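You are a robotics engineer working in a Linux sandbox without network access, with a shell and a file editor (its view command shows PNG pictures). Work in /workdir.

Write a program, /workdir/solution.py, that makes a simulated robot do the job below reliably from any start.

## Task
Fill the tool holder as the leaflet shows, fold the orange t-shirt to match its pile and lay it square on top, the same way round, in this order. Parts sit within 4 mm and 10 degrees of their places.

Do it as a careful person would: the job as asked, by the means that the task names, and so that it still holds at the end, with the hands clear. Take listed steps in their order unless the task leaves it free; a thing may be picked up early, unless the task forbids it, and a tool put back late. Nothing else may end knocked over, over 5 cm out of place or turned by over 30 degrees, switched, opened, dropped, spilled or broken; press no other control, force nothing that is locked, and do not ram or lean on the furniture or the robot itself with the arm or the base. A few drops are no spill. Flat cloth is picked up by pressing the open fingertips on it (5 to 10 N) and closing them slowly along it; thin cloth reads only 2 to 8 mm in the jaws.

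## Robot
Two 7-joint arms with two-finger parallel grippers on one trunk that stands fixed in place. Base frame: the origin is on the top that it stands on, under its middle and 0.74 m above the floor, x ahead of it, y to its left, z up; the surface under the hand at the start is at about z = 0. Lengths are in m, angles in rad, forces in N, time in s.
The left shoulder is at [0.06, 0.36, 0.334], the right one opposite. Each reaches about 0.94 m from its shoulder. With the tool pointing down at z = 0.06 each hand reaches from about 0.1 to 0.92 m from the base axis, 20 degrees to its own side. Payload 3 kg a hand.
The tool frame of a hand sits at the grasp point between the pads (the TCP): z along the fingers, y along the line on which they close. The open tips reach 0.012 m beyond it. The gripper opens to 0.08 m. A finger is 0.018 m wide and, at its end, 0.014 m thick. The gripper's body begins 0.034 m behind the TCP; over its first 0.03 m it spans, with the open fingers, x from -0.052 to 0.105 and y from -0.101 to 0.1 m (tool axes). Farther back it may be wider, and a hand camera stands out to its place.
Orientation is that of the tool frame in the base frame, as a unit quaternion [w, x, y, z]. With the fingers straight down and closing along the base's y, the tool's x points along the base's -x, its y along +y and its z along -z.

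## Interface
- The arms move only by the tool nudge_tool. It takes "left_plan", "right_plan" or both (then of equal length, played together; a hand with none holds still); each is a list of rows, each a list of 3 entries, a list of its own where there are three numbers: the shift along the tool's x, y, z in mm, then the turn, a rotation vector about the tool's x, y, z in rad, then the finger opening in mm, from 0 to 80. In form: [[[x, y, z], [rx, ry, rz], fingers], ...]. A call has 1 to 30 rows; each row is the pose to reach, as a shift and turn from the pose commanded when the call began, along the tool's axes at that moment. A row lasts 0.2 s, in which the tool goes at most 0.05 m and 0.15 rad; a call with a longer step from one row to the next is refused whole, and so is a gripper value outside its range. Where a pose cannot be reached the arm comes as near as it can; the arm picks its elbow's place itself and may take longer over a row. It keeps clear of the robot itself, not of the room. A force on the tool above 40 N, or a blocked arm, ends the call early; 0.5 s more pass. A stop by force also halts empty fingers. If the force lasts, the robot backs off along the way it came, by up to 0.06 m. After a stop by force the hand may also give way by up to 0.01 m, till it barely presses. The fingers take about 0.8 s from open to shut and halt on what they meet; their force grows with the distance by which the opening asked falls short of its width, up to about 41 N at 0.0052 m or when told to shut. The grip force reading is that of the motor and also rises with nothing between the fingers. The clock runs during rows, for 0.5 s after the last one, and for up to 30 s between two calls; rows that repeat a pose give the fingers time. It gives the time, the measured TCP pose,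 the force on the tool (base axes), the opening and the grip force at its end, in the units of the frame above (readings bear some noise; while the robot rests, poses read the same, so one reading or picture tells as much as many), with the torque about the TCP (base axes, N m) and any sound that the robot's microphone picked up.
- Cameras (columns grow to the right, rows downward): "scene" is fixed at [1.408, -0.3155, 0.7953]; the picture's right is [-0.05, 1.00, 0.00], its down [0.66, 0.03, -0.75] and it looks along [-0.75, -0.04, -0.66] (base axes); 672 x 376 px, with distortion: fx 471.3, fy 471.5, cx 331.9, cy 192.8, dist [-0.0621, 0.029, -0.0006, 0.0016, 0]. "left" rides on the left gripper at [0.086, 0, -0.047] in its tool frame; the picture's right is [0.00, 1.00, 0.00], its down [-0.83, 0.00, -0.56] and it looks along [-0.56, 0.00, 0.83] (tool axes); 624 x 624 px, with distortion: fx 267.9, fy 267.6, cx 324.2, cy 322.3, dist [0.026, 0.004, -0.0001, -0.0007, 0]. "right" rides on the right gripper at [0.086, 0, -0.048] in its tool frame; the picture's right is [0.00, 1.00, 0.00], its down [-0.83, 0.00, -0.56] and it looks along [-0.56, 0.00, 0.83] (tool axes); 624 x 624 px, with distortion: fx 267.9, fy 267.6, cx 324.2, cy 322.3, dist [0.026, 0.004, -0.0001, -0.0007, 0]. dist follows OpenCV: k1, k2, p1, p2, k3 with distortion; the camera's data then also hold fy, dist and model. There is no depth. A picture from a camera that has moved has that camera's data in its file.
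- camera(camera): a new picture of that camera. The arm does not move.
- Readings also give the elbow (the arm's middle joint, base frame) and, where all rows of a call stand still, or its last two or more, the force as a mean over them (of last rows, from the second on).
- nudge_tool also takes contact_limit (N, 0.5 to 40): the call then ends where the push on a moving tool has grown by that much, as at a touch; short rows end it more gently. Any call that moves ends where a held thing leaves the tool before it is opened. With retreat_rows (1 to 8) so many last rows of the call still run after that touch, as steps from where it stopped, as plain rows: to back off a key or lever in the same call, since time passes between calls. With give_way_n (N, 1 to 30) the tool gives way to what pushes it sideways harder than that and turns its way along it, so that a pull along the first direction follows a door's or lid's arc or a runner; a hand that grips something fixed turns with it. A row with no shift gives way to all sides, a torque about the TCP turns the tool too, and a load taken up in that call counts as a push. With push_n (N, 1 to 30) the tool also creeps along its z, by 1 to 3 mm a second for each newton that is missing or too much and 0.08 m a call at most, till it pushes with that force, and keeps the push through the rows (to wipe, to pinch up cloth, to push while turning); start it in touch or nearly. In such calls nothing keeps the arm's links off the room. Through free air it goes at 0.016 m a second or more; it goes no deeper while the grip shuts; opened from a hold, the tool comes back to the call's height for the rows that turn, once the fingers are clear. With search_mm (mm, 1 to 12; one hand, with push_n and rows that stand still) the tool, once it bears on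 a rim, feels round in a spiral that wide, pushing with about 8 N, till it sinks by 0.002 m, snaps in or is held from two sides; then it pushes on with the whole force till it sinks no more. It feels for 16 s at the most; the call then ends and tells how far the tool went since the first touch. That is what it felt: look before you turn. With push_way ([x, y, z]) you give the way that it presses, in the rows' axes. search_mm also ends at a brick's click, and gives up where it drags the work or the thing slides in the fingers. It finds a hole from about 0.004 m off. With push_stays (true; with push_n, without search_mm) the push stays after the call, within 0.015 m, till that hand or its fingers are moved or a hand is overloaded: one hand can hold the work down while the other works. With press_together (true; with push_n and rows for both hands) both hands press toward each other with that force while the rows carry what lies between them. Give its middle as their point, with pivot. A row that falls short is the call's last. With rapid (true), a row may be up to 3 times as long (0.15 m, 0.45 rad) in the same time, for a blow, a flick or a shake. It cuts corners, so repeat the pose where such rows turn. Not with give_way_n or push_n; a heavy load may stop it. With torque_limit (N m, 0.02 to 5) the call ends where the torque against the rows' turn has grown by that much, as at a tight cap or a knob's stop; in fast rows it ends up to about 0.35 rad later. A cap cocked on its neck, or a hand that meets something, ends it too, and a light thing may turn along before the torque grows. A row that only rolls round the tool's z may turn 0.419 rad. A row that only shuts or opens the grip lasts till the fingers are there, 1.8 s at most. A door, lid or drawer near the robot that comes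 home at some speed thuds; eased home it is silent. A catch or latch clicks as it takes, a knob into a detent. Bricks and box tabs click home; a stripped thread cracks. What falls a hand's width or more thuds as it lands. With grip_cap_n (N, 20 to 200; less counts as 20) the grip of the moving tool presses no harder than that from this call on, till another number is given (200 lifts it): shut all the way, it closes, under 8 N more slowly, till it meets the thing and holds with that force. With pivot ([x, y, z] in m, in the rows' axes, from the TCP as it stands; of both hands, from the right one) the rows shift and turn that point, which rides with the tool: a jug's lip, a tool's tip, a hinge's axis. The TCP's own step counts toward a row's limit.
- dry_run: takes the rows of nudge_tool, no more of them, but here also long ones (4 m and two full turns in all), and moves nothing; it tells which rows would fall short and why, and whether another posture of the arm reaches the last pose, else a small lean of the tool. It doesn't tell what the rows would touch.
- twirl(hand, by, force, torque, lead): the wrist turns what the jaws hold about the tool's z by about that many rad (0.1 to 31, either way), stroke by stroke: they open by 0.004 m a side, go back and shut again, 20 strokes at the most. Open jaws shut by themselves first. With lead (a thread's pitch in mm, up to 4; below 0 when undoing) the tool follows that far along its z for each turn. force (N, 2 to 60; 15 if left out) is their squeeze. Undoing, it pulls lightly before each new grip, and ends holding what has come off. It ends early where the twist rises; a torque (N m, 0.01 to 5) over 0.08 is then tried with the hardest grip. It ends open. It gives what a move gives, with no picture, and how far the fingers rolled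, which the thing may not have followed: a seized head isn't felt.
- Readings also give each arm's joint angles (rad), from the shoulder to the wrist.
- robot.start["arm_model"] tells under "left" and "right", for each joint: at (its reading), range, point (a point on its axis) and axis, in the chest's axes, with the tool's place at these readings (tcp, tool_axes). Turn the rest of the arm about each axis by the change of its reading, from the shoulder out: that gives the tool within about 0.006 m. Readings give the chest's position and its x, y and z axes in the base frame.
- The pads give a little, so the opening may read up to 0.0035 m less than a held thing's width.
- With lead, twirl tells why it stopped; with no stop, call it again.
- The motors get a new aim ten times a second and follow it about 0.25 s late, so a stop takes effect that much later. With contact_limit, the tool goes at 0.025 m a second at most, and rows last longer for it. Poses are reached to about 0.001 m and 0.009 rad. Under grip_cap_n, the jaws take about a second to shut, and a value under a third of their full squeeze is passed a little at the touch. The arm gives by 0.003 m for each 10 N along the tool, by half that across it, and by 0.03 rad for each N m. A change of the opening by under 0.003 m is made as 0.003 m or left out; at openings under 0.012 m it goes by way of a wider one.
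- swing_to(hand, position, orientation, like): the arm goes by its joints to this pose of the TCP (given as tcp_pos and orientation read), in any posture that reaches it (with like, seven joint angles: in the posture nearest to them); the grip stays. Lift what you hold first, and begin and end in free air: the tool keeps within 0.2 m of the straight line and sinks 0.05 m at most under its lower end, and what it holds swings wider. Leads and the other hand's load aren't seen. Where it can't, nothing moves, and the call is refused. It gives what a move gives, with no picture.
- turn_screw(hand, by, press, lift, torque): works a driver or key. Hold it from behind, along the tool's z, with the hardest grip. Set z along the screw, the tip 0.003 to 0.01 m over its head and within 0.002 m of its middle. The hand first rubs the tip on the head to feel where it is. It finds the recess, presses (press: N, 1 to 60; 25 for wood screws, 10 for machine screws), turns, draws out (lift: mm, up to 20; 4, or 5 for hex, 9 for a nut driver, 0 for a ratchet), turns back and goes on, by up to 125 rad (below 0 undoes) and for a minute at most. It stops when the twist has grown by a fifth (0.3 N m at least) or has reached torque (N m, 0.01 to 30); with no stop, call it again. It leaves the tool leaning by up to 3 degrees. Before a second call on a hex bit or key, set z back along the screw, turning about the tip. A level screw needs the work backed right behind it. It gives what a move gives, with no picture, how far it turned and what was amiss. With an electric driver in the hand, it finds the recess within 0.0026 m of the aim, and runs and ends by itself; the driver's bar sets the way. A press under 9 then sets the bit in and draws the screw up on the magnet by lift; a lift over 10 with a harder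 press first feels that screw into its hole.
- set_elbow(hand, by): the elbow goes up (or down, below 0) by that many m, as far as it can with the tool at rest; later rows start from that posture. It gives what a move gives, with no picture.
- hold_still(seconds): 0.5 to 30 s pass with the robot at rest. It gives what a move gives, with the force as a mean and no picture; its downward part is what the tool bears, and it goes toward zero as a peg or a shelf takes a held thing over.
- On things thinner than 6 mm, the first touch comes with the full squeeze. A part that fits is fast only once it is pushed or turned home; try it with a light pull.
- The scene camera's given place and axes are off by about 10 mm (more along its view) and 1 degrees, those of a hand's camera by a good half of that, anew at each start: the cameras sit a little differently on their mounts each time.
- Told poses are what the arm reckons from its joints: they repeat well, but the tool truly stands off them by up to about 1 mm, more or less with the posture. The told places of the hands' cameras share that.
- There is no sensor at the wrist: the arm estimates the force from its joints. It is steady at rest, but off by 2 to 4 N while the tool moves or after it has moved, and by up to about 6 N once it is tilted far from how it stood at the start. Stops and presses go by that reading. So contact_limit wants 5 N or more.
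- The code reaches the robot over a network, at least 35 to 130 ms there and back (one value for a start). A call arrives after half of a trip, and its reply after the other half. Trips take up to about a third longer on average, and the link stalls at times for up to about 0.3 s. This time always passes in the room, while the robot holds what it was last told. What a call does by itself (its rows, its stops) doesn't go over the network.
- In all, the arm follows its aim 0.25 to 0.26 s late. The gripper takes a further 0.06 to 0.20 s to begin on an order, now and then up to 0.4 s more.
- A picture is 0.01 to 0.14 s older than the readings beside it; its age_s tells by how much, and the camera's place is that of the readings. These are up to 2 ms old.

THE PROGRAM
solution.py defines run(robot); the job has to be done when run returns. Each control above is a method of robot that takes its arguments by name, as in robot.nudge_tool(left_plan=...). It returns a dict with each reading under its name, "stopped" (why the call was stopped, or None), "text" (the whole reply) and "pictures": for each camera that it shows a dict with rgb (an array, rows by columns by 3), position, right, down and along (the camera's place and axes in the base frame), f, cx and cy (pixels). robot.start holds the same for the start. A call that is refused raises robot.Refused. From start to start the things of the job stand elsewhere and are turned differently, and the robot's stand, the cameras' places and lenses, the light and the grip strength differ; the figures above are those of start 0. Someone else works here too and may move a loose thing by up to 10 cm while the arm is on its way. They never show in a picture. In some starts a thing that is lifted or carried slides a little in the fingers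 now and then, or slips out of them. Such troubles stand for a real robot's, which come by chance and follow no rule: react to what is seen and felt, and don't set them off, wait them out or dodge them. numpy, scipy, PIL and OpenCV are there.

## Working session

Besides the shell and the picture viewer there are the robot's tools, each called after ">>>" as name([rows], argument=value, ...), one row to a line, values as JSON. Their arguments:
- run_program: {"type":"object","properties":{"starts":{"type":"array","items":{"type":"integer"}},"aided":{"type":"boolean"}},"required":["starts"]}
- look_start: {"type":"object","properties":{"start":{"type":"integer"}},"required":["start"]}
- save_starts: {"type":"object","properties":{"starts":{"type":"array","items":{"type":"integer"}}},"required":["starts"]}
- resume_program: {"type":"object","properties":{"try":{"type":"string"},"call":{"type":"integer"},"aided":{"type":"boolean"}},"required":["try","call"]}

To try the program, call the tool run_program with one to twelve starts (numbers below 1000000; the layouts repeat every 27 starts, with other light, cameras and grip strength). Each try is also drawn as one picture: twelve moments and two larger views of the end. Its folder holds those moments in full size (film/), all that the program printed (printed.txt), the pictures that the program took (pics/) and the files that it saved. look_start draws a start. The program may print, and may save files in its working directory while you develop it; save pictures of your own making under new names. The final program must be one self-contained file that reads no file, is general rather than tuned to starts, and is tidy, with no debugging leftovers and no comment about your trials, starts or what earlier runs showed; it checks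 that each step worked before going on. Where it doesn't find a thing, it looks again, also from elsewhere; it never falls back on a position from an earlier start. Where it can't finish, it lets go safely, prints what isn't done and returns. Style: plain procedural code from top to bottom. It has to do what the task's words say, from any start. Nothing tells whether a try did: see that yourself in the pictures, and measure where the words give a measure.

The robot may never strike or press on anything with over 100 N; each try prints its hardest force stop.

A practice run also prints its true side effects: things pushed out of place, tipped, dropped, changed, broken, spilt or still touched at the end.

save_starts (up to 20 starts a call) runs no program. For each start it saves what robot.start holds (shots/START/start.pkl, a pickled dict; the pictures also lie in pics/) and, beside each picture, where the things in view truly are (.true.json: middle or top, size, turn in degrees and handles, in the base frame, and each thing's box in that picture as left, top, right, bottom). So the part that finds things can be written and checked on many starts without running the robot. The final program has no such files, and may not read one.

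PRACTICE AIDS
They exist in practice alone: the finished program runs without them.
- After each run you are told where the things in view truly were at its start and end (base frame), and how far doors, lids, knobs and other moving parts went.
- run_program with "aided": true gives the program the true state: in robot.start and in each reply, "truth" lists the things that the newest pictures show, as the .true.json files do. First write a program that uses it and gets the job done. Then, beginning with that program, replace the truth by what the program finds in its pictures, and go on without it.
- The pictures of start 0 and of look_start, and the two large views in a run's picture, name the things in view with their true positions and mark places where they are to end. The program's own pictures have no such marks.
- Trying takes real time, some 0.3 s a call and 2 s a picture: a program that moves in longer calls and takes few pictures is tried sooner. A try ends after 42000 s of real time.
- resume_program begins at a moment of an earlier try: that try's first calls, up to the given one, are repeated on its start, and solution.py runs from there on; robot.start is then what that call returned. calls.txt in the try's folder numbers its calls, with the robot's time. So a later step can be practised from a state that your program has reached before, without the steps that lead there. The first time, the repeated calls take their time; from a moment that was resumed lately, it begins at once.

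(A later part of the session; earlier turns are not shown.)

```bash
cd /workdir; cat src/a_motion.py src/b_camera.py
```

```text
"""Fills the tool holder as the leaflet shows, then folds the t-shirt and lays it on its pile."""
import re
import time
from functools import cache
from itertools import product

import cv2
import numpy as np
from scipy.ndimage import gaussian_filter1d, map_coordinates
from scipy.optimize import least_squares, minimize
from scipy.spatial import ConvexHull
from scipy.spatial.transform import Rotation

UP = np.array([0.0, 0.0, 1.0])
HANDS = ('left', 'right')
NOW = {}     # the newest readings
GRIP = {}    # the opening last asked of each hand, in mm
KNOWN = {}   # what has been measured so far
PLACES = {}  # where each tool was last seen, as (foot, axes)
DONE = []    # the steps that are done and checked


# ---------------------------------------------------------------- geometry

def turn(axis, degrees):
    return Rotation.from_rotvec(np.radians(degrees) * np.asarray(axis, float) / np.linalg.norm(axis)).as_matrix()


def heading(direction):
    return np.degrees(np.arctan2(direction[1], direction[0]))


def down(yaw, lean=0.0):
    """Tool axes with the fingers down and the camera looking toward yaw; lean swings the fingers that way."""
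    return turn(UP, yaw) @ turn([0, 1, 0], -lean) @ np.diag([-1.0, 1.0, -1.0])


def angle_between(axes, other):
    return np.degrees(Rotation.from_matrix(axes.T @ other).magnitude())


def ramp(x, zero, one):
    return np.clip((x - zero) / (one - zero), 0, 1)


def grid(xs, ys):
    return np.dstack(np.meshgrid(xs, ys))


def at_height(points, z):
    return np.concatenate([points[..., :2], np.full(points.shape[:-1] + (1,), z)], -1)


def ring(radius, z, corners=20):
    w = np.arange(corners) * 2 * np.pi / corners
    return np.c_[radius * np.cos(w), radius * np.sin(w), np.full(corners, z)]


# ---------------------------------------------------------------- the arms' shape and joints

def hand_boxes(opening):
    """Fingers, palm, camera, mounts and flange as (low corner, high corner) in the tool frame."""
    y = opening / 2000
    finger = np.array([[[-0.009, y, -0.009], [0.009, y + 0.014, 0.012]],
                       [[-0.01, y + 0.002, -0.02], [0.01, y + 0.02, -0.009]],
                       [[-0.011, y + 0.004, -0.036], [0.011, y + 0.027, -0.02]]])
    body = [[[-0.021, -0.102, -0.16], [0.021, 0.102, -0.034]], [[0.07, -0.015, -0.087], [0.11, 0.015, -0.036]],
            [[0.02, -0.008, -0.1], [0.08, 0.008, -0.07]], [[-0.052, -0.021, -0.11], [-0.02, 0.021, -0.042]],
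            [[-0.046, -0.046, -0.24], [0.046, 0.046, -0.108]]]
    return np.concatenate([finger, np.sort(finger * [1, -1, 1], 1), body])


def box_corners(box):
    return np.array(np.meshgrid(*box.T)).reshape(3, -1).T


def hand_room(places, axes, opening, cloud):
    """For each pose, the gap between the hand and a cloud of points; below 0 where they overlap."""
    cloud = cloud[np.linalg.norm(cloud - places.mean(0), axis=1) < 0.27 + np.ptp(places, axis=0).max()]
    local = ((cloud - places[:, None]) @ axes).astype(np.float32).transpose(2, 0, 1)
    gaps = [np.max([np.maximum(a - x, x - b) for x, a, b in zip(local, low, high)], 0).min(1, initial=1)
            for low, high in hand_boxes(opening).astype(np.float32)]
    return np.min(gaps, 0)


def lowest_point(axes, opening):
    """How far the hand reaches below its grasp point."""
    return -min((box_corners(box) @ axes[2]).min() for box in hand_boxes(opening))


def chain(hand, q):
    """Tool places, tool axes, joint points and joint axes for a stack of postures."""
    model = KNOWN['arms'][hand]
    axes, shift = np.tile(np.eye(3), (len(q), 1, 1)), np.tile(NOW['chest position'], (len(q), 1))
    points, hinges = [], []
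    for point, hinge, change in zip(np.array(model['point']), np.array(model['axis']), (q - model['at']).T):
        points.append(axes @ point + shift)
        hinges.append(axes @ hinge)
        axes = axes @ Rotation.from_rotvec(change[:, None] * hinge / np.linalg.norm(hinge)).as_matrix()
        shift = points[-1] - axes @ point
    return axes @ model['tcp'] + shift, axes @ np.transpose(model['tool_axes']), np.stack(points, 1), np.stack(hinges, 1)


def arm_room(hand, q, cloud):
    """For each posture, the gap between the elbow, forearm or wrist and a cloud of points or the bench."""
    tips, tool, points, hinges = chain(hand, q)
    elbow, wrist, side = points[:, 3], points[:, 5], hinges[:, 5] * 0.06
    balls = np.stack([elbow, (2 * elbow + wrist) / 3, (elbow + 2 * wrist) / 3, wrist + side, wrist - side,
                      tips - 0.21 * tool[:, :, 2]], 1)
    squares = (balls ** 2).sum(2)[..., None] - 2 * balls @ cloud.T + (cloud ** 2).sum(1)
    return np.minimum(np.sqrt(abs(squares.min((1, 2)))), balls[..., 2].min(1)) - 0.065


def joint_range(hand):
    low, high = np.array(KNOWN['arms'][hand]['range']).T
    low[3] = 0.45  # a straighter elbow gains no reach
    return low, high


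def strain(hand, q):
    low, high = joint_range(hand)
    near_stops = np.maximum(0.4 - np.minimum(q - low, high - q), 0)
    return 10 * (near_stops ** 2).sum(-1) + 0.15 * q[..., 2] ** 2 + 0.02 * q[..., 4] ** 2


def solve(hand, places, axes, q, easing=45):
    """Postures that reach the poses, found from the postures q, and by how much they miss."""
    low, high = joint_range(hand)
    for k in range(easing + 15):
        tips, tool, points, hinges = chain(hand, q)
        miss = np.c_[places - tips, 0.3 * Rotation.from_matrix(axes @ tool.transpose(0, 2, 1)).as_rotvec()]
        rates = np.concatenate([np.cross(hinges, tips[:, None] - points), 0.3 * hinges], 2)
        free = np.clip(np.minimum(q - low, high - q) / 0.15, 0.02, 1)
        ease = 4 * free * (k < easing) * np.stack([strain(hand, q - d) - strain(hand, q + d) for d in np.eye(7) / 100], 1)
        weighted = rates * free[..., None]
        rest = miss[..., None] - rates.transpose(0, 2, 1) @ ease[..., None]
        step = ease + (weighted @ np.linalg.solve(rates.transpose(0, 2, 1) @ weighted + 2e-4 * np.eye(6), rest))[..., 0]
        q = np.clip(q + step / np.maximum(1, abs(step).max(1, keepdims=True) / 0.3), low + 0.02, high - 0.02)
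    return q, np.linalg.norm(miss, axis=1)


def postures(hand, places, axes, cloud):
    """The easiest posture for each pose and its cost; a cost over 2 means that the pose is out of reach."""
    model = KNOWN['arms'][hand]
    wrists = places - 0.21 * axes[:, :, 2] - model['point'][0]
    bearings = model['axis'][0][2] * np.arctan2(wrists[:, 1], wrists[:, 0])
    seeds = np.array([[-0.7 * swivel, 0.6, swivel, 1.7, -0.6 * swivel, 0.9, roll]
                      for swivel in (0, -0.8, 0.8) for roll in (-0.8, -2.9, 1.3)])
    q = (seeds + bearings[:, None, None] * np.eye(7)[0]).reshape(-1, 7)
    q, miss = solve(hand, places.repeat(len(seeds), 0), axes.repeat(len(seeds), 0), q)
    cost = strain(hand, q) + 2000 * np.maximum(miss - 5e-4, 0) + 2.5 * ramp(arm_room(hand, q, cloud), 0.02, 0)
    cost = cost.reshape(len(places), -1)
    return q.reshape(len(places), -1, 7)[np.arange(len(places)), cost.argmin(1)], cost.min(1)


# ---------------------------------------------------------------- moving

def pose(hand):
    axes = Rotation.from_quat(np.roll(NOW[hand + '_orientation'], -1)).as_matrix()
    return np.array(NOW[hand + '_tcp_pos']), axes


def plans_for(paths):
    """Paths of (place, axes, opening) rows as the robot takes them."""
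    plans = {}
    for hand, path in paths.items():
        origin, frame = pose(hand)
        plans[hand + '_plan'] = [[((place - origin) @ frame * 1000).tolist(), Rotation.from_matrix(frame.T @ axes).as_rotvec().tolist(),
                                  min(float(opening), 80)] for place, axes, opening in path]
    return plans


def play(robot, paths, **options):
    """Runs paths of (place, axes, opening) rows, one for each hand. Tells whether they ran to their end."""
    for first in range(0, len(next(iter(paths.values()))), 30):
        parts = {hand: path[first:first + 30] for hand, path in paths.items()}
        NOW.update(robot.nudge_tool(**plans_for(parts), **options))
        GRIP.update({hand: min(part[-1][2], 80) for hand, part in parts.items()})
        if NOW['stopped'] or max(np.linalg.norm(pose(hand)[0] - part[-1][0]) for hand, part in parts.items()) > 0.015:
            return False
    return True


def rows_in_reach(robot, paths):
    """For each hand, how many rows of its path it can follow before it falls short."""
    reply = robot.dry_run(**plans_for(paths))
    firsts = {hand: re.search(r'row (\d+)', reply.get(hand + ' hand would fall short', '')) for hand in paths}
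    return {hand: int(first[1]) - 1 if first else len(paths[hand]) for hand, first in firsts.items()}


def rows_through(ways, step):
    """Even rows from where the hands are through their (place, axes, opening) way points."""
    paths = {hand: [(*pose(hand), GRIP[hand])] for hand in ways}
    for goals in zip(*ways.values()):
        legs = [(path[-1], goal) for path, goal in zip(paths.values(), goals)]
        count = 1 + int(max(max(np.linalg.norm(b[0] - a[0]) / step, angle_between(a[1], b[1]) / 7) for a, b in legs))
        for path, (a, b) in zip(paths.values(), legs):
            twist = Rotation.from_matrix(a[1].T @ b[1]).as_rotvec()
            path += [(a[0] + t * (b[0] - a[0]), a[1] @ Rotation.from_rotvec(t * twist).as_matrix(), b[2])
                     for t in np.arange(1, count + 1) / count]
    return {hand: path[1:] for hand, path in paths.items()}


def move(robot, hand, place, axes=None, opening=None, step=0.03, **options):
    goal = place, pose(hand)[1] if axes is None else axes, GRIP[hand] if opening is None else opening
    return play(robot, rows_through({hand: [goal]}, step), **options)


def set_fingers(robot, hand, opening):
    return play(robot, {hand: [(*pose(hand), opening)]})


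def rise(robot, hand, z):
    place = pose(hand)[0]
    return place[2] > z - 0.005 or move(robot, hand, at_height(place, z))


def swing(robot, hand, q):
    """Goes straight through the joints' angles to a posture, in shorter swings if a long one is refused."""
    start = np.array(NOW[hand + '_joint angles'])
    return swing_in_parts(robot, hand, start, q, 3)


def swing_in_parts(robot, hand, start, q, halvings):
    (place,), (axes,) = chain(hand, q[None])[:2]
    quaternion = np.roll(Rotation.from_matrix(axes).as_quat(), 1)
    if abs(q - start).max() < 2 or not halvings:
        try:
            NOW.update(robot.swing_to(hand=hand, position=place.tolist(), orientation=quaternion.tolist(), like=q.tolist()))
            return not NOW['stopped']
        except robot.Refused:
            if not halvings:
                return False
    middle = (start + q) / 2
    return swing_in_parts(robot, hand, start, middle, halvings - 1) and swing_in_parts(robot, hand, middle, q, halvings - 1)


def travel(robot, hand, place, axes, cloud, q=None, load=None):
    """Goes to a pose in free air, as low as the things in the cloud allow; load holds points of what is carried."""
    if q is None:
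        q = postures(hand, place[None], axes[None], cloud)[0][0]
    origin, frame = pose(hand)
    load = np.zeros((1, 3)) if load is None else load
    for z in np.arange(0.06, 0.4, 0.03):
        ends = np.array([at_height(p, max(p[2], z)) for p in (origin, place)])
        first, last = solve(hand, ends, np.array([frame, axes]), np.array([NOW[hand + '_joint angles'], q]), 5)[0]
        way = np.linspace(first, last, 25)
        places, turns = chain(hand, way)[:2]
        carried = (load @ turns.transpose(0, 2, 1) + places[:, None]).reshape(-1, 3)
        room = min(hand_room(places, turns, 80, cloud).min(), arm_room(hand, way, cloud).min(), carried[:, 2].min() - 0.01,
                   np.linalg.norm(carried[::7, None] - cloud, axis=2).min())
        if room > 0.018:
            break
    return rise(robot, hand, z) and swing(robot, hand, last) and move(robot, hand, place, axes)


# ---------------------------------------------------------------- the hand camera

def mounted(picture, mount):
    """The picture with its camera's place and axes set right by a small shift and turn on the mount."""
    axes = np.array([picture['right'], picture['down'], picture['along']])
    return dict(picture, place=picture['position'] + mount[:3] @ axes, axes=cv2.Rodrigues(mount[3:6])[0] @ axes)


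def project(picture, points):
    local = (points - picture['place']) @ picture['axes'].T
    x, y = np.moveaxis(local[..., :2] / np.maximum(local[..., 2:], 1e-3), -1, 0)
    k1, k2, p1, p2, k3 = picture['dist']
    r = np.minimum(x * x + y * y, 4)
    bend = 1 + r * (k1 + r * (k2 + r * k3))
    return np.stack([(x * bend + 2 * p1 * x * y + p2 * (r + 2 * x * x)) * picture['f'] + picture['cx'],
                     (y * bend + 2 * p2 * x * y + p1 * (r + 2 * y * y)) * picture['fy'] + picture['cy']], -1)


def sample(image, pixels):
    return cv2.remap(image, np.atleast_2d(pixels).astype(np.float32).reshape(len(pixels), -1, 2), None, cv2.INTER_LINEAR)


def tones(rgb):
    """Warmth, greenness and lightness of each pixel; shade changes the first two little."""
    red, green, blue = np.log(cv2.GaussianBlur(rgb.astype(np.float32), (0, 0), 0.7) + 4).transpose(2, 0, 1)
    return np.dstack([red - blue, green - (red + blue) / 2, (red + green + blue) / 3])


def bench_tone(picture):
    """The tone of the blue bench where it is lit."""
    pixels = tones(picture['rgb'])[picture['free'] > 0]
    pixels = pixels[(pixels[:, 0] < -0.1) & (abs(pixels[:, 1]) < 0.12)]
    return np.median(pixels[pixels[:, 2] > np.percentile(pixels[:, 2], 97) - 0.35], 0)


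def free_pixels(picture, place, axes, width):
    """1 where the hand itself does not hide the view."""
    hidden = np.zeros(picture['rgb'].shape[:2], np.uint8)
    for box in hand_boxes(width * 1000)[:6]:
        pixels = project(picture, box_corners(box) @ axes.T + place)
        cv2.fillConvexPoly(hidden, cv2.convexHull(pixels.astype(np.int32)), 1)
    hidden[530:] = 1
    return 1 - cv2.dilate(hidden, np.ones((11, 11)), borderValue=1).astype(np.float32)


def photo(robot):
    time.sleep(0.3)
    picture = mounted(robot.camera(camera='right')['pictures']['right'], KNOWN['mount'])
    picture['free'] = free_pixels(picture, *pose('right'), NOW['right_width'])
    return picture


def edge_map(picture, blur):
    """Where edges run, faint or strong, as vectors of a length near 1 at twice the angle of the edges' normals."""
    image = np.log(cv2.GaussianBlur(picture['rgb'].astype(np.float32), (0, 0), blur) + 12)
    image = 2 * image - image.mean(2, keepdims=True)
    slopes = (cv2.Sobel(image, -1, 1, 0) + 1j * cv2.Sobel(image, -1, 0, 1)) * blur / 7
    power = (abs(slopes) ** 2).sum(2)
    doubled = (slopes ** 2).sum(2) / (0.4 * power + 1.2 * cv2.GaussianBlur(power, (0, 0), 2.2 * blur) + 0.001) * picture['free']
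    return np.dstack([doubled.real, doubled.imag]).astype(np.float32)


def colours(picture):
    """How surely each pixel has each of the colours that matter, from 0 to 1, and where edges run."""
    warm, green, light = (tones(picture['rgb']) - KNOWN['bench']).astype(np.float32).transpose(2, 0, 1)
    shade = np.minimum(light, 0)
    return {'grey': ramp(warm - 0.12 * shade, 0.14, 0.3) * ramp(warm, 0.75, 0.58) * ramp(abs(green), 0.14, 0.08),
            'red': ramp(-green - 0.1 * warm, 0.04, 0.14) * ramp(warm, 0.1, 0.4),
            'brass': ramp(green - 0.06 * warm, 0.04, 0.12) * ramp(warm, 0.5, 0.9),
            'blue': ramp(warm - 0.1 * shade, -0.28, -0.52),
            'green': ramp(green, 0.06, 0.18) * ramp(warm, 0.8, 0.55),
            'lit': ramp(light, -1.9, -1.1), 'light': light, 'edges': edge_map(picture, max(0.9, 0.2 / picture['place'][2]))}


def cover(row_sums, pixels):
    """The sum of a map, given by its running sums along the rows, over the hull of some pixels, and the hull's area."""
    hull = cv2.convexHull(pixels.astype(np.float32))[:, 0]
    hull = np.roll(hull, -hull[:, 1].argmin(), 0)
    k = hull[:, 1].argmax()
    pitch = (hull[k, 1] - hull[0, 1]) / 60
    y = hull[0, 1] + pitch * (np.arange(60) + 0.5)
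    x = np.array([np.interp(y, side[:, 1], side[:, 0]) for side in (hull[:k + 1], np.vstack([hull[k:], hull[:1]])[::-1])])
    sums = map_coordinates(row_sums, [np.array([y, y]), np.clip(x - 0.5, 0, row_sums.shape[1] - 1)], order=1)
    return (sums[0] - sums[1]).sum() * pitch, max((x[0] - x[1]).sum() * pitch, 1)


def edges_near(picture, points, tangents, reach):
    """For each point of an outline the pixel of the nearest sharp edge, the edge's normal and whether there is one."""
    pixels = project(picture, points)
    along = project(picture, points + 1e-3 * tangents) - pixels
    along /= np.linalg.norm(along, axis=1, keepdims=True) + 1e-9
    normals = np.c_[along[:, 1], -along[:, 0]]
    steps = np.arange(-reach - 2, reach + 2.1, 0.5)
    image = picture['rgb'].astype(np.float32)
    profile = sum(sample(image, (pixels + k * along)[:, None] + steps[:, None] * normals[:, None]) for k in (-1, 0, 1)) / 3
    slope = np.linalg.norm(gaussian_filter1d(profile, 1.5, axis=1, order=1), axis=2)
    peaks = (slope >= np.roll(slope, 1, 1)) & (slope > np.roll(slope, -1, 1)) & (abs(steps) <= reach)
    score = peaks * slope / (np.linalg.norm(gaussian_filter1d(profile, 6, axis=1), axis=2) + 25) * (1 - (steps / reach) ** 2 / 2)
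    rows, best = np.arange(len(points)), np.clip(score.argmax(1), 1, len(steps) - 2)
    before, peak, after = (slope[rows, best + k] for k in (-1, 0, 1))
    offsets = steps[best] + 0.25 * (before - after) / np.minimum(before - 2 * peak + after, -1e-6)
    return pixels + offsets[:, None] * normals, normals, (score[rows, best] > 0.02) & (sample(picture['free'], pixels)[:, 0] > 0.9)
```

```bash
cd /workdir; cat src/e_cloth.py src/f_shirt.py; cat tmp/r1.py tmp/dev_head.py tmp/dev_cloth.py tmp/mk.sh tmp/cs.py
```

```text
# ---------------------------------------------------------------- finding the shirt and its pile

# A shirt's frame has x from the collar toward the hem or the fold, and y to the left of that.
PILE_TOP = 0.042
PARKED = np.array([0.4, 0.55, 0.25])  # where the left hand is out of the way and out of sight


def on_level(picture, pixels, z):
    lens = np.array([[picture['f'], 0, picture['cx']], [0, picture['fy'], picture['cy']], [0, 0, 1]])
    rays = cv2.undistortPoints(pixels.astype(float), lens, np.array(picture['dist']))[:, 0] @ picture['axes'][:2] + picture['axes'][2]
    return picture['place'] + rays * (z - picture['place'][2]) / rays[:, 2:]


def area(outline):
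    return cv2.contourArea(outline[:, :2].astype(np.float32))


def orange_patches(picture, z):
    """The large orange things, taken to lie at the height z, as (outline, whether it is wholly in view)."""
    warm = tones(picture['rgb'])[..., 0] - KNOWN['bench'][0]
    core = cv2.morphologyEx((warm * picture['free'] > 1.4).astype(np.uint8), cv2.MORPH_OPEN, np.ones((3, 3)))
    contours = cv2.findContours(cv2.dilate(core, np.ones((3, 3))) & (warm > 0.8), cv2.RETR_EXTERNAL, cv2.CHAIN_APPROX_NONE)[0]
    patches = [(on_level(picture, pixels, z), sample(picture['free'], pixels).min() > 0.9) for pixels in contours if len(pixels) > 100]
    return [(outline, whole) for outline, whole in patches if 0.015 < area(outline) < 0.4 and np.linalg.norm(outline.mean(0)) < 0.9]


def square_frames(outline):
    """The four frames that line up with most of an outline's edges."""
    steps = np.roll(outline, -8, 0) - np.roll(outline, 8, 0)
    yaws = np.arange(0, 90, 0.25)
    yaw = yaws[np.exp(4 * np.cos(4 * np.radians(heading(steps.T) - yaws[:, None]))).sum(1).argmax()]
    return [turn(UP, yaw + 90 * k) for k in range(4)]


def frame_like(outline, axes):
    return min(square_frames(outline), key=lambda frame: angle_between(frame, axes))


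def farthest(points, x, y):
    return points[(points[:, :2] @ [x, y]).argmax()]


def bounds(outline, axes):
    """The middle and the size of the box round an outline."""
    low, high = np.percentile(outline @ axes, [1.5, 98.5], axis=0)
    return axes @ (low + high) / 2, (high - low)[:2]


def print_middle(picture, outline):
    """The middle of the dark print on a folded shirt, which lies toward its fold."""
    middle = outline.mean(0)
    spots = (middle + np.linspace(0.1, 0.85, 30)[:, None, None] * (outline - middle))
    red = np.log(cv2.GaussianBlur(picture['rgb'][..., 0].astype(np.float32), (0, 0), 1) + 4)
    ink = sample(cv2.morphologyEx(red, cv2.MORPH_BLACKHAT, np.ones((9, 9))), project(picture, spots))
    return spots[ink > np.percentile(ink, 95)].mean(0)


def look_down(robot, spot, z, yaw):
    """The outline of the orange thing nearest to a spot, from straight above it; looks again where it is cut off."""
    if np.linalg.norm(pose('left')[0] - PARKED) > 0.05:
        travel(robot, 'left', PARKED, down(30), obstacles())
    set_fingers(robot, 'right', 80)
    for height, slant in ((0.45, 0), (0.45, 0), (0.5, 30), (0.5, -30)):
        hand = down(yaw + slant, -17)
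        travel(robot, 'right', at_height(spot, height) - hand @ [0.086, 0, -0.048], hand, obstacles())
        picture = photo(robot)
        patches = orange_patches(picture, z)
        if patches:
            outline, whole = min(patches, key=lambda patch: np.linalg.norm((patch[0].mean(0) - spot)[:2]))
            if whole and np.linalg.norm((outline.mean(0) - spot)[:2]) < 0.05:
                return outline, picture
            spot = outline.mean(0)
    raise RuntimeError('the shirt or its pile was not found')


def hull_of(outline):
    """Evenly spread points on an outline's convex hull."""
    corners = outline[ConvexHull(outline[:, :2]).vertices]
    return np.vstack([np.linspace(a, b, 1 + int(np.linalg.norm(b - a) / 0.0015), endpoint=False)
                      for a, b in zip(corners, np.roll(corners, -1, 0))])


def find_shirts(robot):
    """Notes roughly where the shirt and its pile lie."""
    for x, y, yaw in ((0.5, -0.1, 45), (0.35, 0.0, 0), (0.5, -0.25, 90), (0.3, -0.15, 45)):
        travel(robot, 'right', np.array([x, y, 0.42]), down(yaw, -20), obstacles())
        patches = sorted((outline for outline, _ in orange_patches(photo(robot), 0.02)), key=area)
        if len(patches) > 1:
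            KNOWN.update(shirt=(patches[-1].mean(0), None), pile=(patches[-2].mean(0), None, None))
            return
    raise RuntimeError('the shirt and its pile were not found')


def measure_pile(robot):
    """Notes the pile's middle, frame and size."""
    outline, picture = look_down(robot, KNOWN['pile'][0], PILE_TOP - 0.008, 0)
    outline = hull_of(outline)
    axes = max(square_frames(outline), key=lambda frame: frame[:, 0] @ (print_middle(picture, outline) - outline.mean(0)))
    middle, size = bounds(outline, axes)
    KNOWN['pile'] = at_height(middle, 0), axes, size
    print('pile', uv(middle), heading(axes[:, 0]) - 45, size)


def measure_shirt(robot, z):
    """The shirt's frame, with its origin in the middle of the collar, and its outline in that frame."""
    spot, axes = KNOWN['shirt']
    outline = look_down(robot, spot, z, 45)[0]
    if axes is None:
        axes = max(square_frames(outline), key=lambda frame: np.sum(outline @ frame[:, 0] > (outline @ frame[:, 0]).max() - 0.015))
    axes = frame_like(outline, axes)
    KNOWN['shirt'] = outline.mean(0), axes
    collar = at_height(farthest(outline @ axes, -1, 0.15) + farthest(outline @ axes, -1, -0.15), 0) / 2
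    local = outline @ axes - collar
    print('shirt', uv(axes @ collar), heading(axes[:, 0]) - 45, local.min(0)[:2], local.max(0)[:2])
    return axes @ collar, axes, local


# ---------------------------------------------------------------- folding the shirt

def go(robot, ways, step=0.03):
    return play(robot, rows_through(ways, step))


def holds_cloth(hands):
    return all(NOW[hand + '_width'] > 0.0015 for hand in hands)


def pinch_edges(robot, edges, bite, thickness):
    """Pinches the cloth's edge at each hand's (point, outward direction, tool axes). Tells whether all hands hold cloth.

    The inner finger holds the cloth down, a bite from its edge, while the outer one, held lower, scoops it up.
    """
    opening, paths = 1000 * bite + 8, {}
    for hand, (point, outward, axes) in edges.items():
        inner = at_height(point - bite * outward, lowest_point(axes, 0) + thickness - 0.0025)
        tilt = turn(np.cross(UP, outward), np.degrees(thickness / (bite + 0.015)))
        rows = [(inner + tilt @ outward * width / 2000, tilt @ axes, width) for width in np.linspace(opening, 0, 8)]
        set_fingers(robot, hand, opening)
        if not travel(robot, hand, at_height(rows[0][0], 0.07), rows[0][1], obstacles()):
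            raise RuntimeError('the shirt is out of reach')
        paths[hand] = [(rows[0][0] + z * UP, rows[0][1], opening) for z in (0.03, 0.012, 0.004, 0)] + rows + rows[-1:] * 2
    play(robot, paths)
    show('pinched')
    return holds_cloth(edges)


def bow(start, end, height, count):
    """Rows that take a shut hand in a bow from one (place, axes) to another."""
    twist = Rotation.from_matrix(end[1] @ start[1].T).as_rotvec()
    return [(start[0] + (end[0] - start[0]) * (1 - np.cos(np.pi * t)) / 2 + height * np.sin(np.pi * t) * UP,
             Rotation.from_rotvec(t * twist).as_matrix() @ start[1], 0) for t in np.arange(1, count + 1) / count]


def stroke_rows(hand, forward, length, opening):
    """Rows that let go, stroke forward and back away upward while the front finger stays put."""
    place, axes = pose(hand)
    rows = [(place, axes, 15)] + [(place + part * length * forward, axes, opening) for part in (0.1, 0.3, 0.55, 0.8, 1)]
    return rows + [(place + (length - back) * forward + z * UP, axes, opening + wider)
                   for back, z, wider in ((0.003, 0.01, 6), (0.013, 0.025, 26), (0.025, 0.042, 50), (0.045, 0.06, 50))]


def stroke_out(robot, forward, length, opening=25):
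    """Lets go and strokes the pinched edge flat in each hand's forward direction, as far as that hand reaches."""
    lengths = dict.fromkeys(forward, length)
    while True:
        paths = {hand: stroke_rows(hand, forward[hand], lengths[hand], opening) for hand in forward}
        short = [hand for hand, count in rows_in_reach(robot, paths).items() if count < len(paths[hand]) and lengths[hand] > 0]
        if not short:
            print('   stroke', lengths)
            return play(robot, paths)
        lengths.update({hand: max(lengths[hand] - 0.012, 0) for hand in short})


def fold_side(robot, side):
    """Folds the left (1) or right (-1) side in over the back, and slides the shirt until its other side is in reach."""
    origin, axes, outline = measure_shirt(robot, 0.003)
    outward, half, bite = side * axes[:, 1], KNOWN['pile'][2][1] / 2, 0.025
    corners = {'left': farthest(outline, 1, side) - [0.015, 0, 0], 'right': farthest(outline, 0, side) + [0.006, 0, 0]}
    creases = {'left': half - (0.006 if side > 0 else 0.026), 'right': half + 0.001}
    hands = {'left': axes @ down(0), 'right': axes @ down(0, -15)}
    pinch_edges(robot, {hand: (origin + axes @ corners[hand], outward, hands[hand]) for hand in HANDS}, bite, 0.003)
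    hands['right'], paths = axes @ down(0, -30), {}
    for hand in HANDS:
        reach = side * corners[hand][1] - bite - creases[hand]
        end = at_height(pose(hand)[0] - 2 * reach * outward, 0.024 if hand == 'left' else 0.028 - 0.004 * side)
        paths[hand] = bow((pose(hand)[0] + 0.006 * UP, pose(hand)[1]), (end, hands[hand]), 0.72 * reach, 14)
    play(robot, paths)
    show('over')
    other = origin + axes @ farthest(outline, 1, -side)
    slide = np.linalg.norm((other - KNOWN['arms']['left']['point'][0])[:2]) - 0.765
    if slide > 0:
        ends = {hand: at_height(paths[hand][-1][0], lowest_point(hands[hand], 0) + 0.004) for hand in HANDS}
        go(robot, {hand: [(ends[hand] + shift, hands[hand], 0) for shift in (0, slide * axes[:, 1], slide * axes[:, 1] + 0.008 * UP)]
                   for hand in HANDS}, 0.012)
    stroke_out(robot, {hand: -outward for hand in HANDS}, 0.045)
    KNOWN['shirt'] = KNOWN['shirt'][0] + (max(slide, 0) - 0.03 * side) * axes[:, 1], axes


def fold_hem(robot):
    """Draws the strip away from the right arm's base and folds its hem up to the shoulders."""
    origin, axes, outline = measure_shirt(robot, 0.006)
    along, bite, draw = axes[:, 0], 0.028, 0.11
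    corners = {'left': farthest(outline, 1, 1) - [0, 0.02, 0], 'right': farthest(outline, 1, -1) + [0, 0.02, 0]}
    hands = {'left': axes @ down(-90, 8), 'right': axes @ down(90, 8)}
    pinch_edges(robot, {hand: (origin + axes @ corners[hand], along, hands[hand]) for hand in HANDS}, bite, 0.005)
    ways = {}
    for hand in HANDS:
        start, frame = at_height(pose(hand)[0] + draw * along, 0.03), pose(hand)[1]
        reach = corners[hand][0] - bite - (KNOWN['pile'][2][0] + 0.03)
        end = start - 2 * reach * along + 0.006 * UP, turn(axes[:, 1], 15) @ hands[hand]
        ways[hand] = [(start - (draw - 0.005) * along, frame, 0), (start, frame, 0)] + bow((start, frame), end, 0.62 * reach, 20)
    go(robot, ways, 0.035)
    show('over')
    stroke_out(robot, {hand: -along for hand in HANDS}, 0.04)
    KNOWN['shirt'] = origin + (draw + 0.12) * along, axes


def turn_onto_pile(robot, bite=0.044, yaw0=10, ends_at={'left': (-30, -45, 10), 'right': (10, -5, 15)}, lip=0.045):
    """Takes the folded shirt by its far side and turns it over, like a page, onto the pile."""
    middle, square, (length, width) = KNOWN['pile']
    origin, axes, outline = measure_shirt(robot, 0.015)
    ends = np.percentile(outline[:, 0], [1.5, 98.5])
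    spots = {'left': ends[1] - 0.022, 'right': ends[0] + 0.06}
    frames = {'left': axes @ turn(UP, yaw0), 'right': axes}
    leans = {'left': down(0, -45), 'right': down(0, -10)}
    edges = {hand: origin + axes @ [x, outline[abs(outline[:, 0] - x) < 0.015, 1].min(), 0] for hand, x in spots.items()}
    pinch_edges(robot, {hand: (edges[hand], -frames[hand][:, 1], frames[hand] @ leans[hand]) for hand in ('right', 'left')}, bite, 0.01)
    paths, reach = {}, width - bite
    for hand in HANDS:
        start = pose(hand)[0] + 0.01 * UP
        end = middle + square @ [(start - origin) @ axes[:, 0] - ends.mean(), width / 2 - lip, PILE_TOP + 0.033]
        landing = at_height(start + 2 * reach * (end - start) / np.linalg.norm(end - start), 0.095)
        yaw, lean, roll = ends_at[hand]
        last = square @ turn(UP, yaw) @ turn([1, 0, 0], roll) @ down(0, lean)
        paths[hand] = bow((start, pose(hand)[1]), (landing, last), 0.6 * reach, 16)
        paths[hand] += [(place, last, 0) for place in np.linspace(landing, end + 0.012 * UP - 0.015 * square[:, 1], 9)[1:]] + [(end, last, 0)]
    print('   reach', rows_in_reach(robot, paths), len(paths['left']))
    play(robot, paths)
    show('on'); peek(robot, 'on')
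    stroke_out(robot, {hand: np.cross(UP, np.cross(pose(hand)[1][:, 1], UP)) for hand in HANDS}, 0.045, 30)
    show('out')

def run(robot):
    robot = _resume(robot, '/workdir/runs/037_start2/16_look_round.pkl')
    find_shirts(robot); measure_pile(robot); _keep('a')
    fold_side(robot, 1); _keep('b')
    fold_side(robot, -1); _keep('c')
    fold_hem(robot); _keep('d')
    measure_pile(robot); _keep('e')
    turn_onto_pile(robot); _keep('f')
    look_down(robot, KNOWN['pile'][0], 0.05, 0)


import pickle, builtins, sys
LOG = []
def print(*a): builtins.print(*a, file=open('log.txt', 'a'))
def _wrap(robot):
    class R:
        start, Refused = robot.start, robot.Refused
        def __getattr__(self, k):
            f = getattr(robot, k)
            def g(**kw):
                r = f(**kw)
                if k == 'camera':
                    NOW['truth'] = r.get('truth', [])
                elif k != 'dry_run':
                    r.pop('truth', None)
                    if r['stopped']: print('   stop', r['clock'], k, {a: b for a, b in kw.items() if 'plan' not in a and k != 'swing_to'}, r['stopped'][:75], np.round(r['right_tcp_pos'], 3))
                    extra = [l for l in r['text'].split('\n') if any(w in l for w in ('sound', 'heard', 'went', 'short', 'thud', 'click', 'reach'))]
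                    if extra: print('   text', r['clock'], [e[:160] for e in extra])
                return r
            return g
    return R()

_photo = photo
def photo(robot, *a):
    p = _photo(robot, *a); f = sys._getframe(1)
    keep = {k: f.f_locals[k] for k in ('name', 'hold', 'inserted') if k in f.f_locals}
    tag = f.f_code.co_name
    pickle.dump(dict(picture={k: v for k, v in p.items() if k != 'free'}, now={k: v for k, v in NOW.items() if k != 'pictures'}, known=KNOWN, places=PLACES, done=DONE, tag=tag, **keep), open('%02d_%s.pkl' % (len(LOG), tag), 'wb')); LOG.append(tag)
    t = next((t for t in NOW.get('truth', []) if t['name'] == keep.get('name')), None)
    print('  ', len(LOG) - 1, tag, keep.get('name'), NOW['clock'], t and (t['centre'], 'yaw', t['yaw'], 'tilt', t['tilt'], 'foot', t['foot_top_z'][0]))
    return p

def _init(robot):
    NOW.update(robot.start); GRIP.update({h: 1000 * NOW[h + '_width'] for h in HANDS})
    if 'arm_model' in robot.start: KNOWN.update(arms=robot.start['arm_model'], mount=np.zeros(6))
    return _wrap(robot)

EU = np.array([1, 1, 0]) / 2 ** .5; EV = np.array([-1, 1, 0]) / 2 ** .5
np.set_printoptions(precision=3, suppress=True, linewidth=200)
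def uv(p): p = np.asarray(p); return np.stack([p[..., :2] @ EU[:2], p[..., :2] @ EV[:2]], -1)
def show(tag):
    print('  ', tag, NOW['clock'], *[f"| {h[0]} {np.r_[uv(pose(h)[0]), pose(h)[0][2]]} F{NOW[h + '_contact_force']} w{NOW[h + '_width']}" for h in HANDS])
def peek(robot, tag, cams=('right', 'left')):
    for c in cams:
        cv2.imwrite('peek_%02d_%s_%s.jpg' % (len(LOG), tag, c), robot.camera(camera=c)['pictures'][c]['rgb'][..., ::-1])
def _resume(robot, f):
    d = pickle.load(open(f, 'rb')); robot = _init(robot)
    KNOWN.update(d['known']); DONE[:] = list(SEATS); PLACES.update({n: seat_of(n) for n in SEATS})
    return robot
def _keep(tag):
    pickle.dump(dict(known=KNOWN), open('state_%s.pkl' % tag, 'wb')); print('STATE', tag, NOW['clock'])
#!/bin/bash
cd /workdir; cat src/[a-y]_*.py tmp/dev_head.py tmp/dev_cloth.py $1 > solution.py; python3 -m pyflakes solution.py 2>/dev/null | head; python3 -c "import ast;ast.parse(open('solution.py').read())"
"sheet of the look_down photos of a run: cs.py 038_start2 [first]"
from sv import *
def views(run,first=0,res=0.0014):
    ims=[]
    for f in sorted(glob.glob('/workdir/runs/%s/[0-9]*_look_down.pkl'%run))[first:]:
        d=load(f); p=d['picture']; c=uv(p['place']); flat=abs(c[1]+0.4)<0.17 and any(np.ptp(uv(o)[:,0])>0.4 for o,w in orange_patches(p,0.003) if w)
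        z=0.004 if flat else 0.02 if c[1]<-0.2 else 0.045
        a,b=(0.3,0.3) if flat else (0.17,0.17)
        r=res if flat else res*0.17/0.3
        im=top(p,c[0]-a,c[0]+a,c[1]-b,c[1]+b,z,r); im=(255*(im/255.)**0.75).astype(np.uint8)
        cv2.putText(im,f.split('/')[-1][:2],(5,im.shape[0]-8),0,0.6,(0,255,0),2); ims.append(im)
    return ims
if __name__=='__main__':
    ims=views(sys.argv[1],int(sys.argv[2]) if len(sys.argv)>2 else 0)
    if len(sys.argv)>3: ims+=[cv2.resize(cv2.imread(f)[...,::-1],(429,429)) for f in sorted(glob.glob('/workdir/runs/%s/peek*%s*.jpg'%(sys.argv[1],sys.argv[3].strip('.'))))]
    save('/workdir/tmp/o.png',vcat([hcat(ims[k:k+3]) for k in range(0,len(ims),3)]))
```

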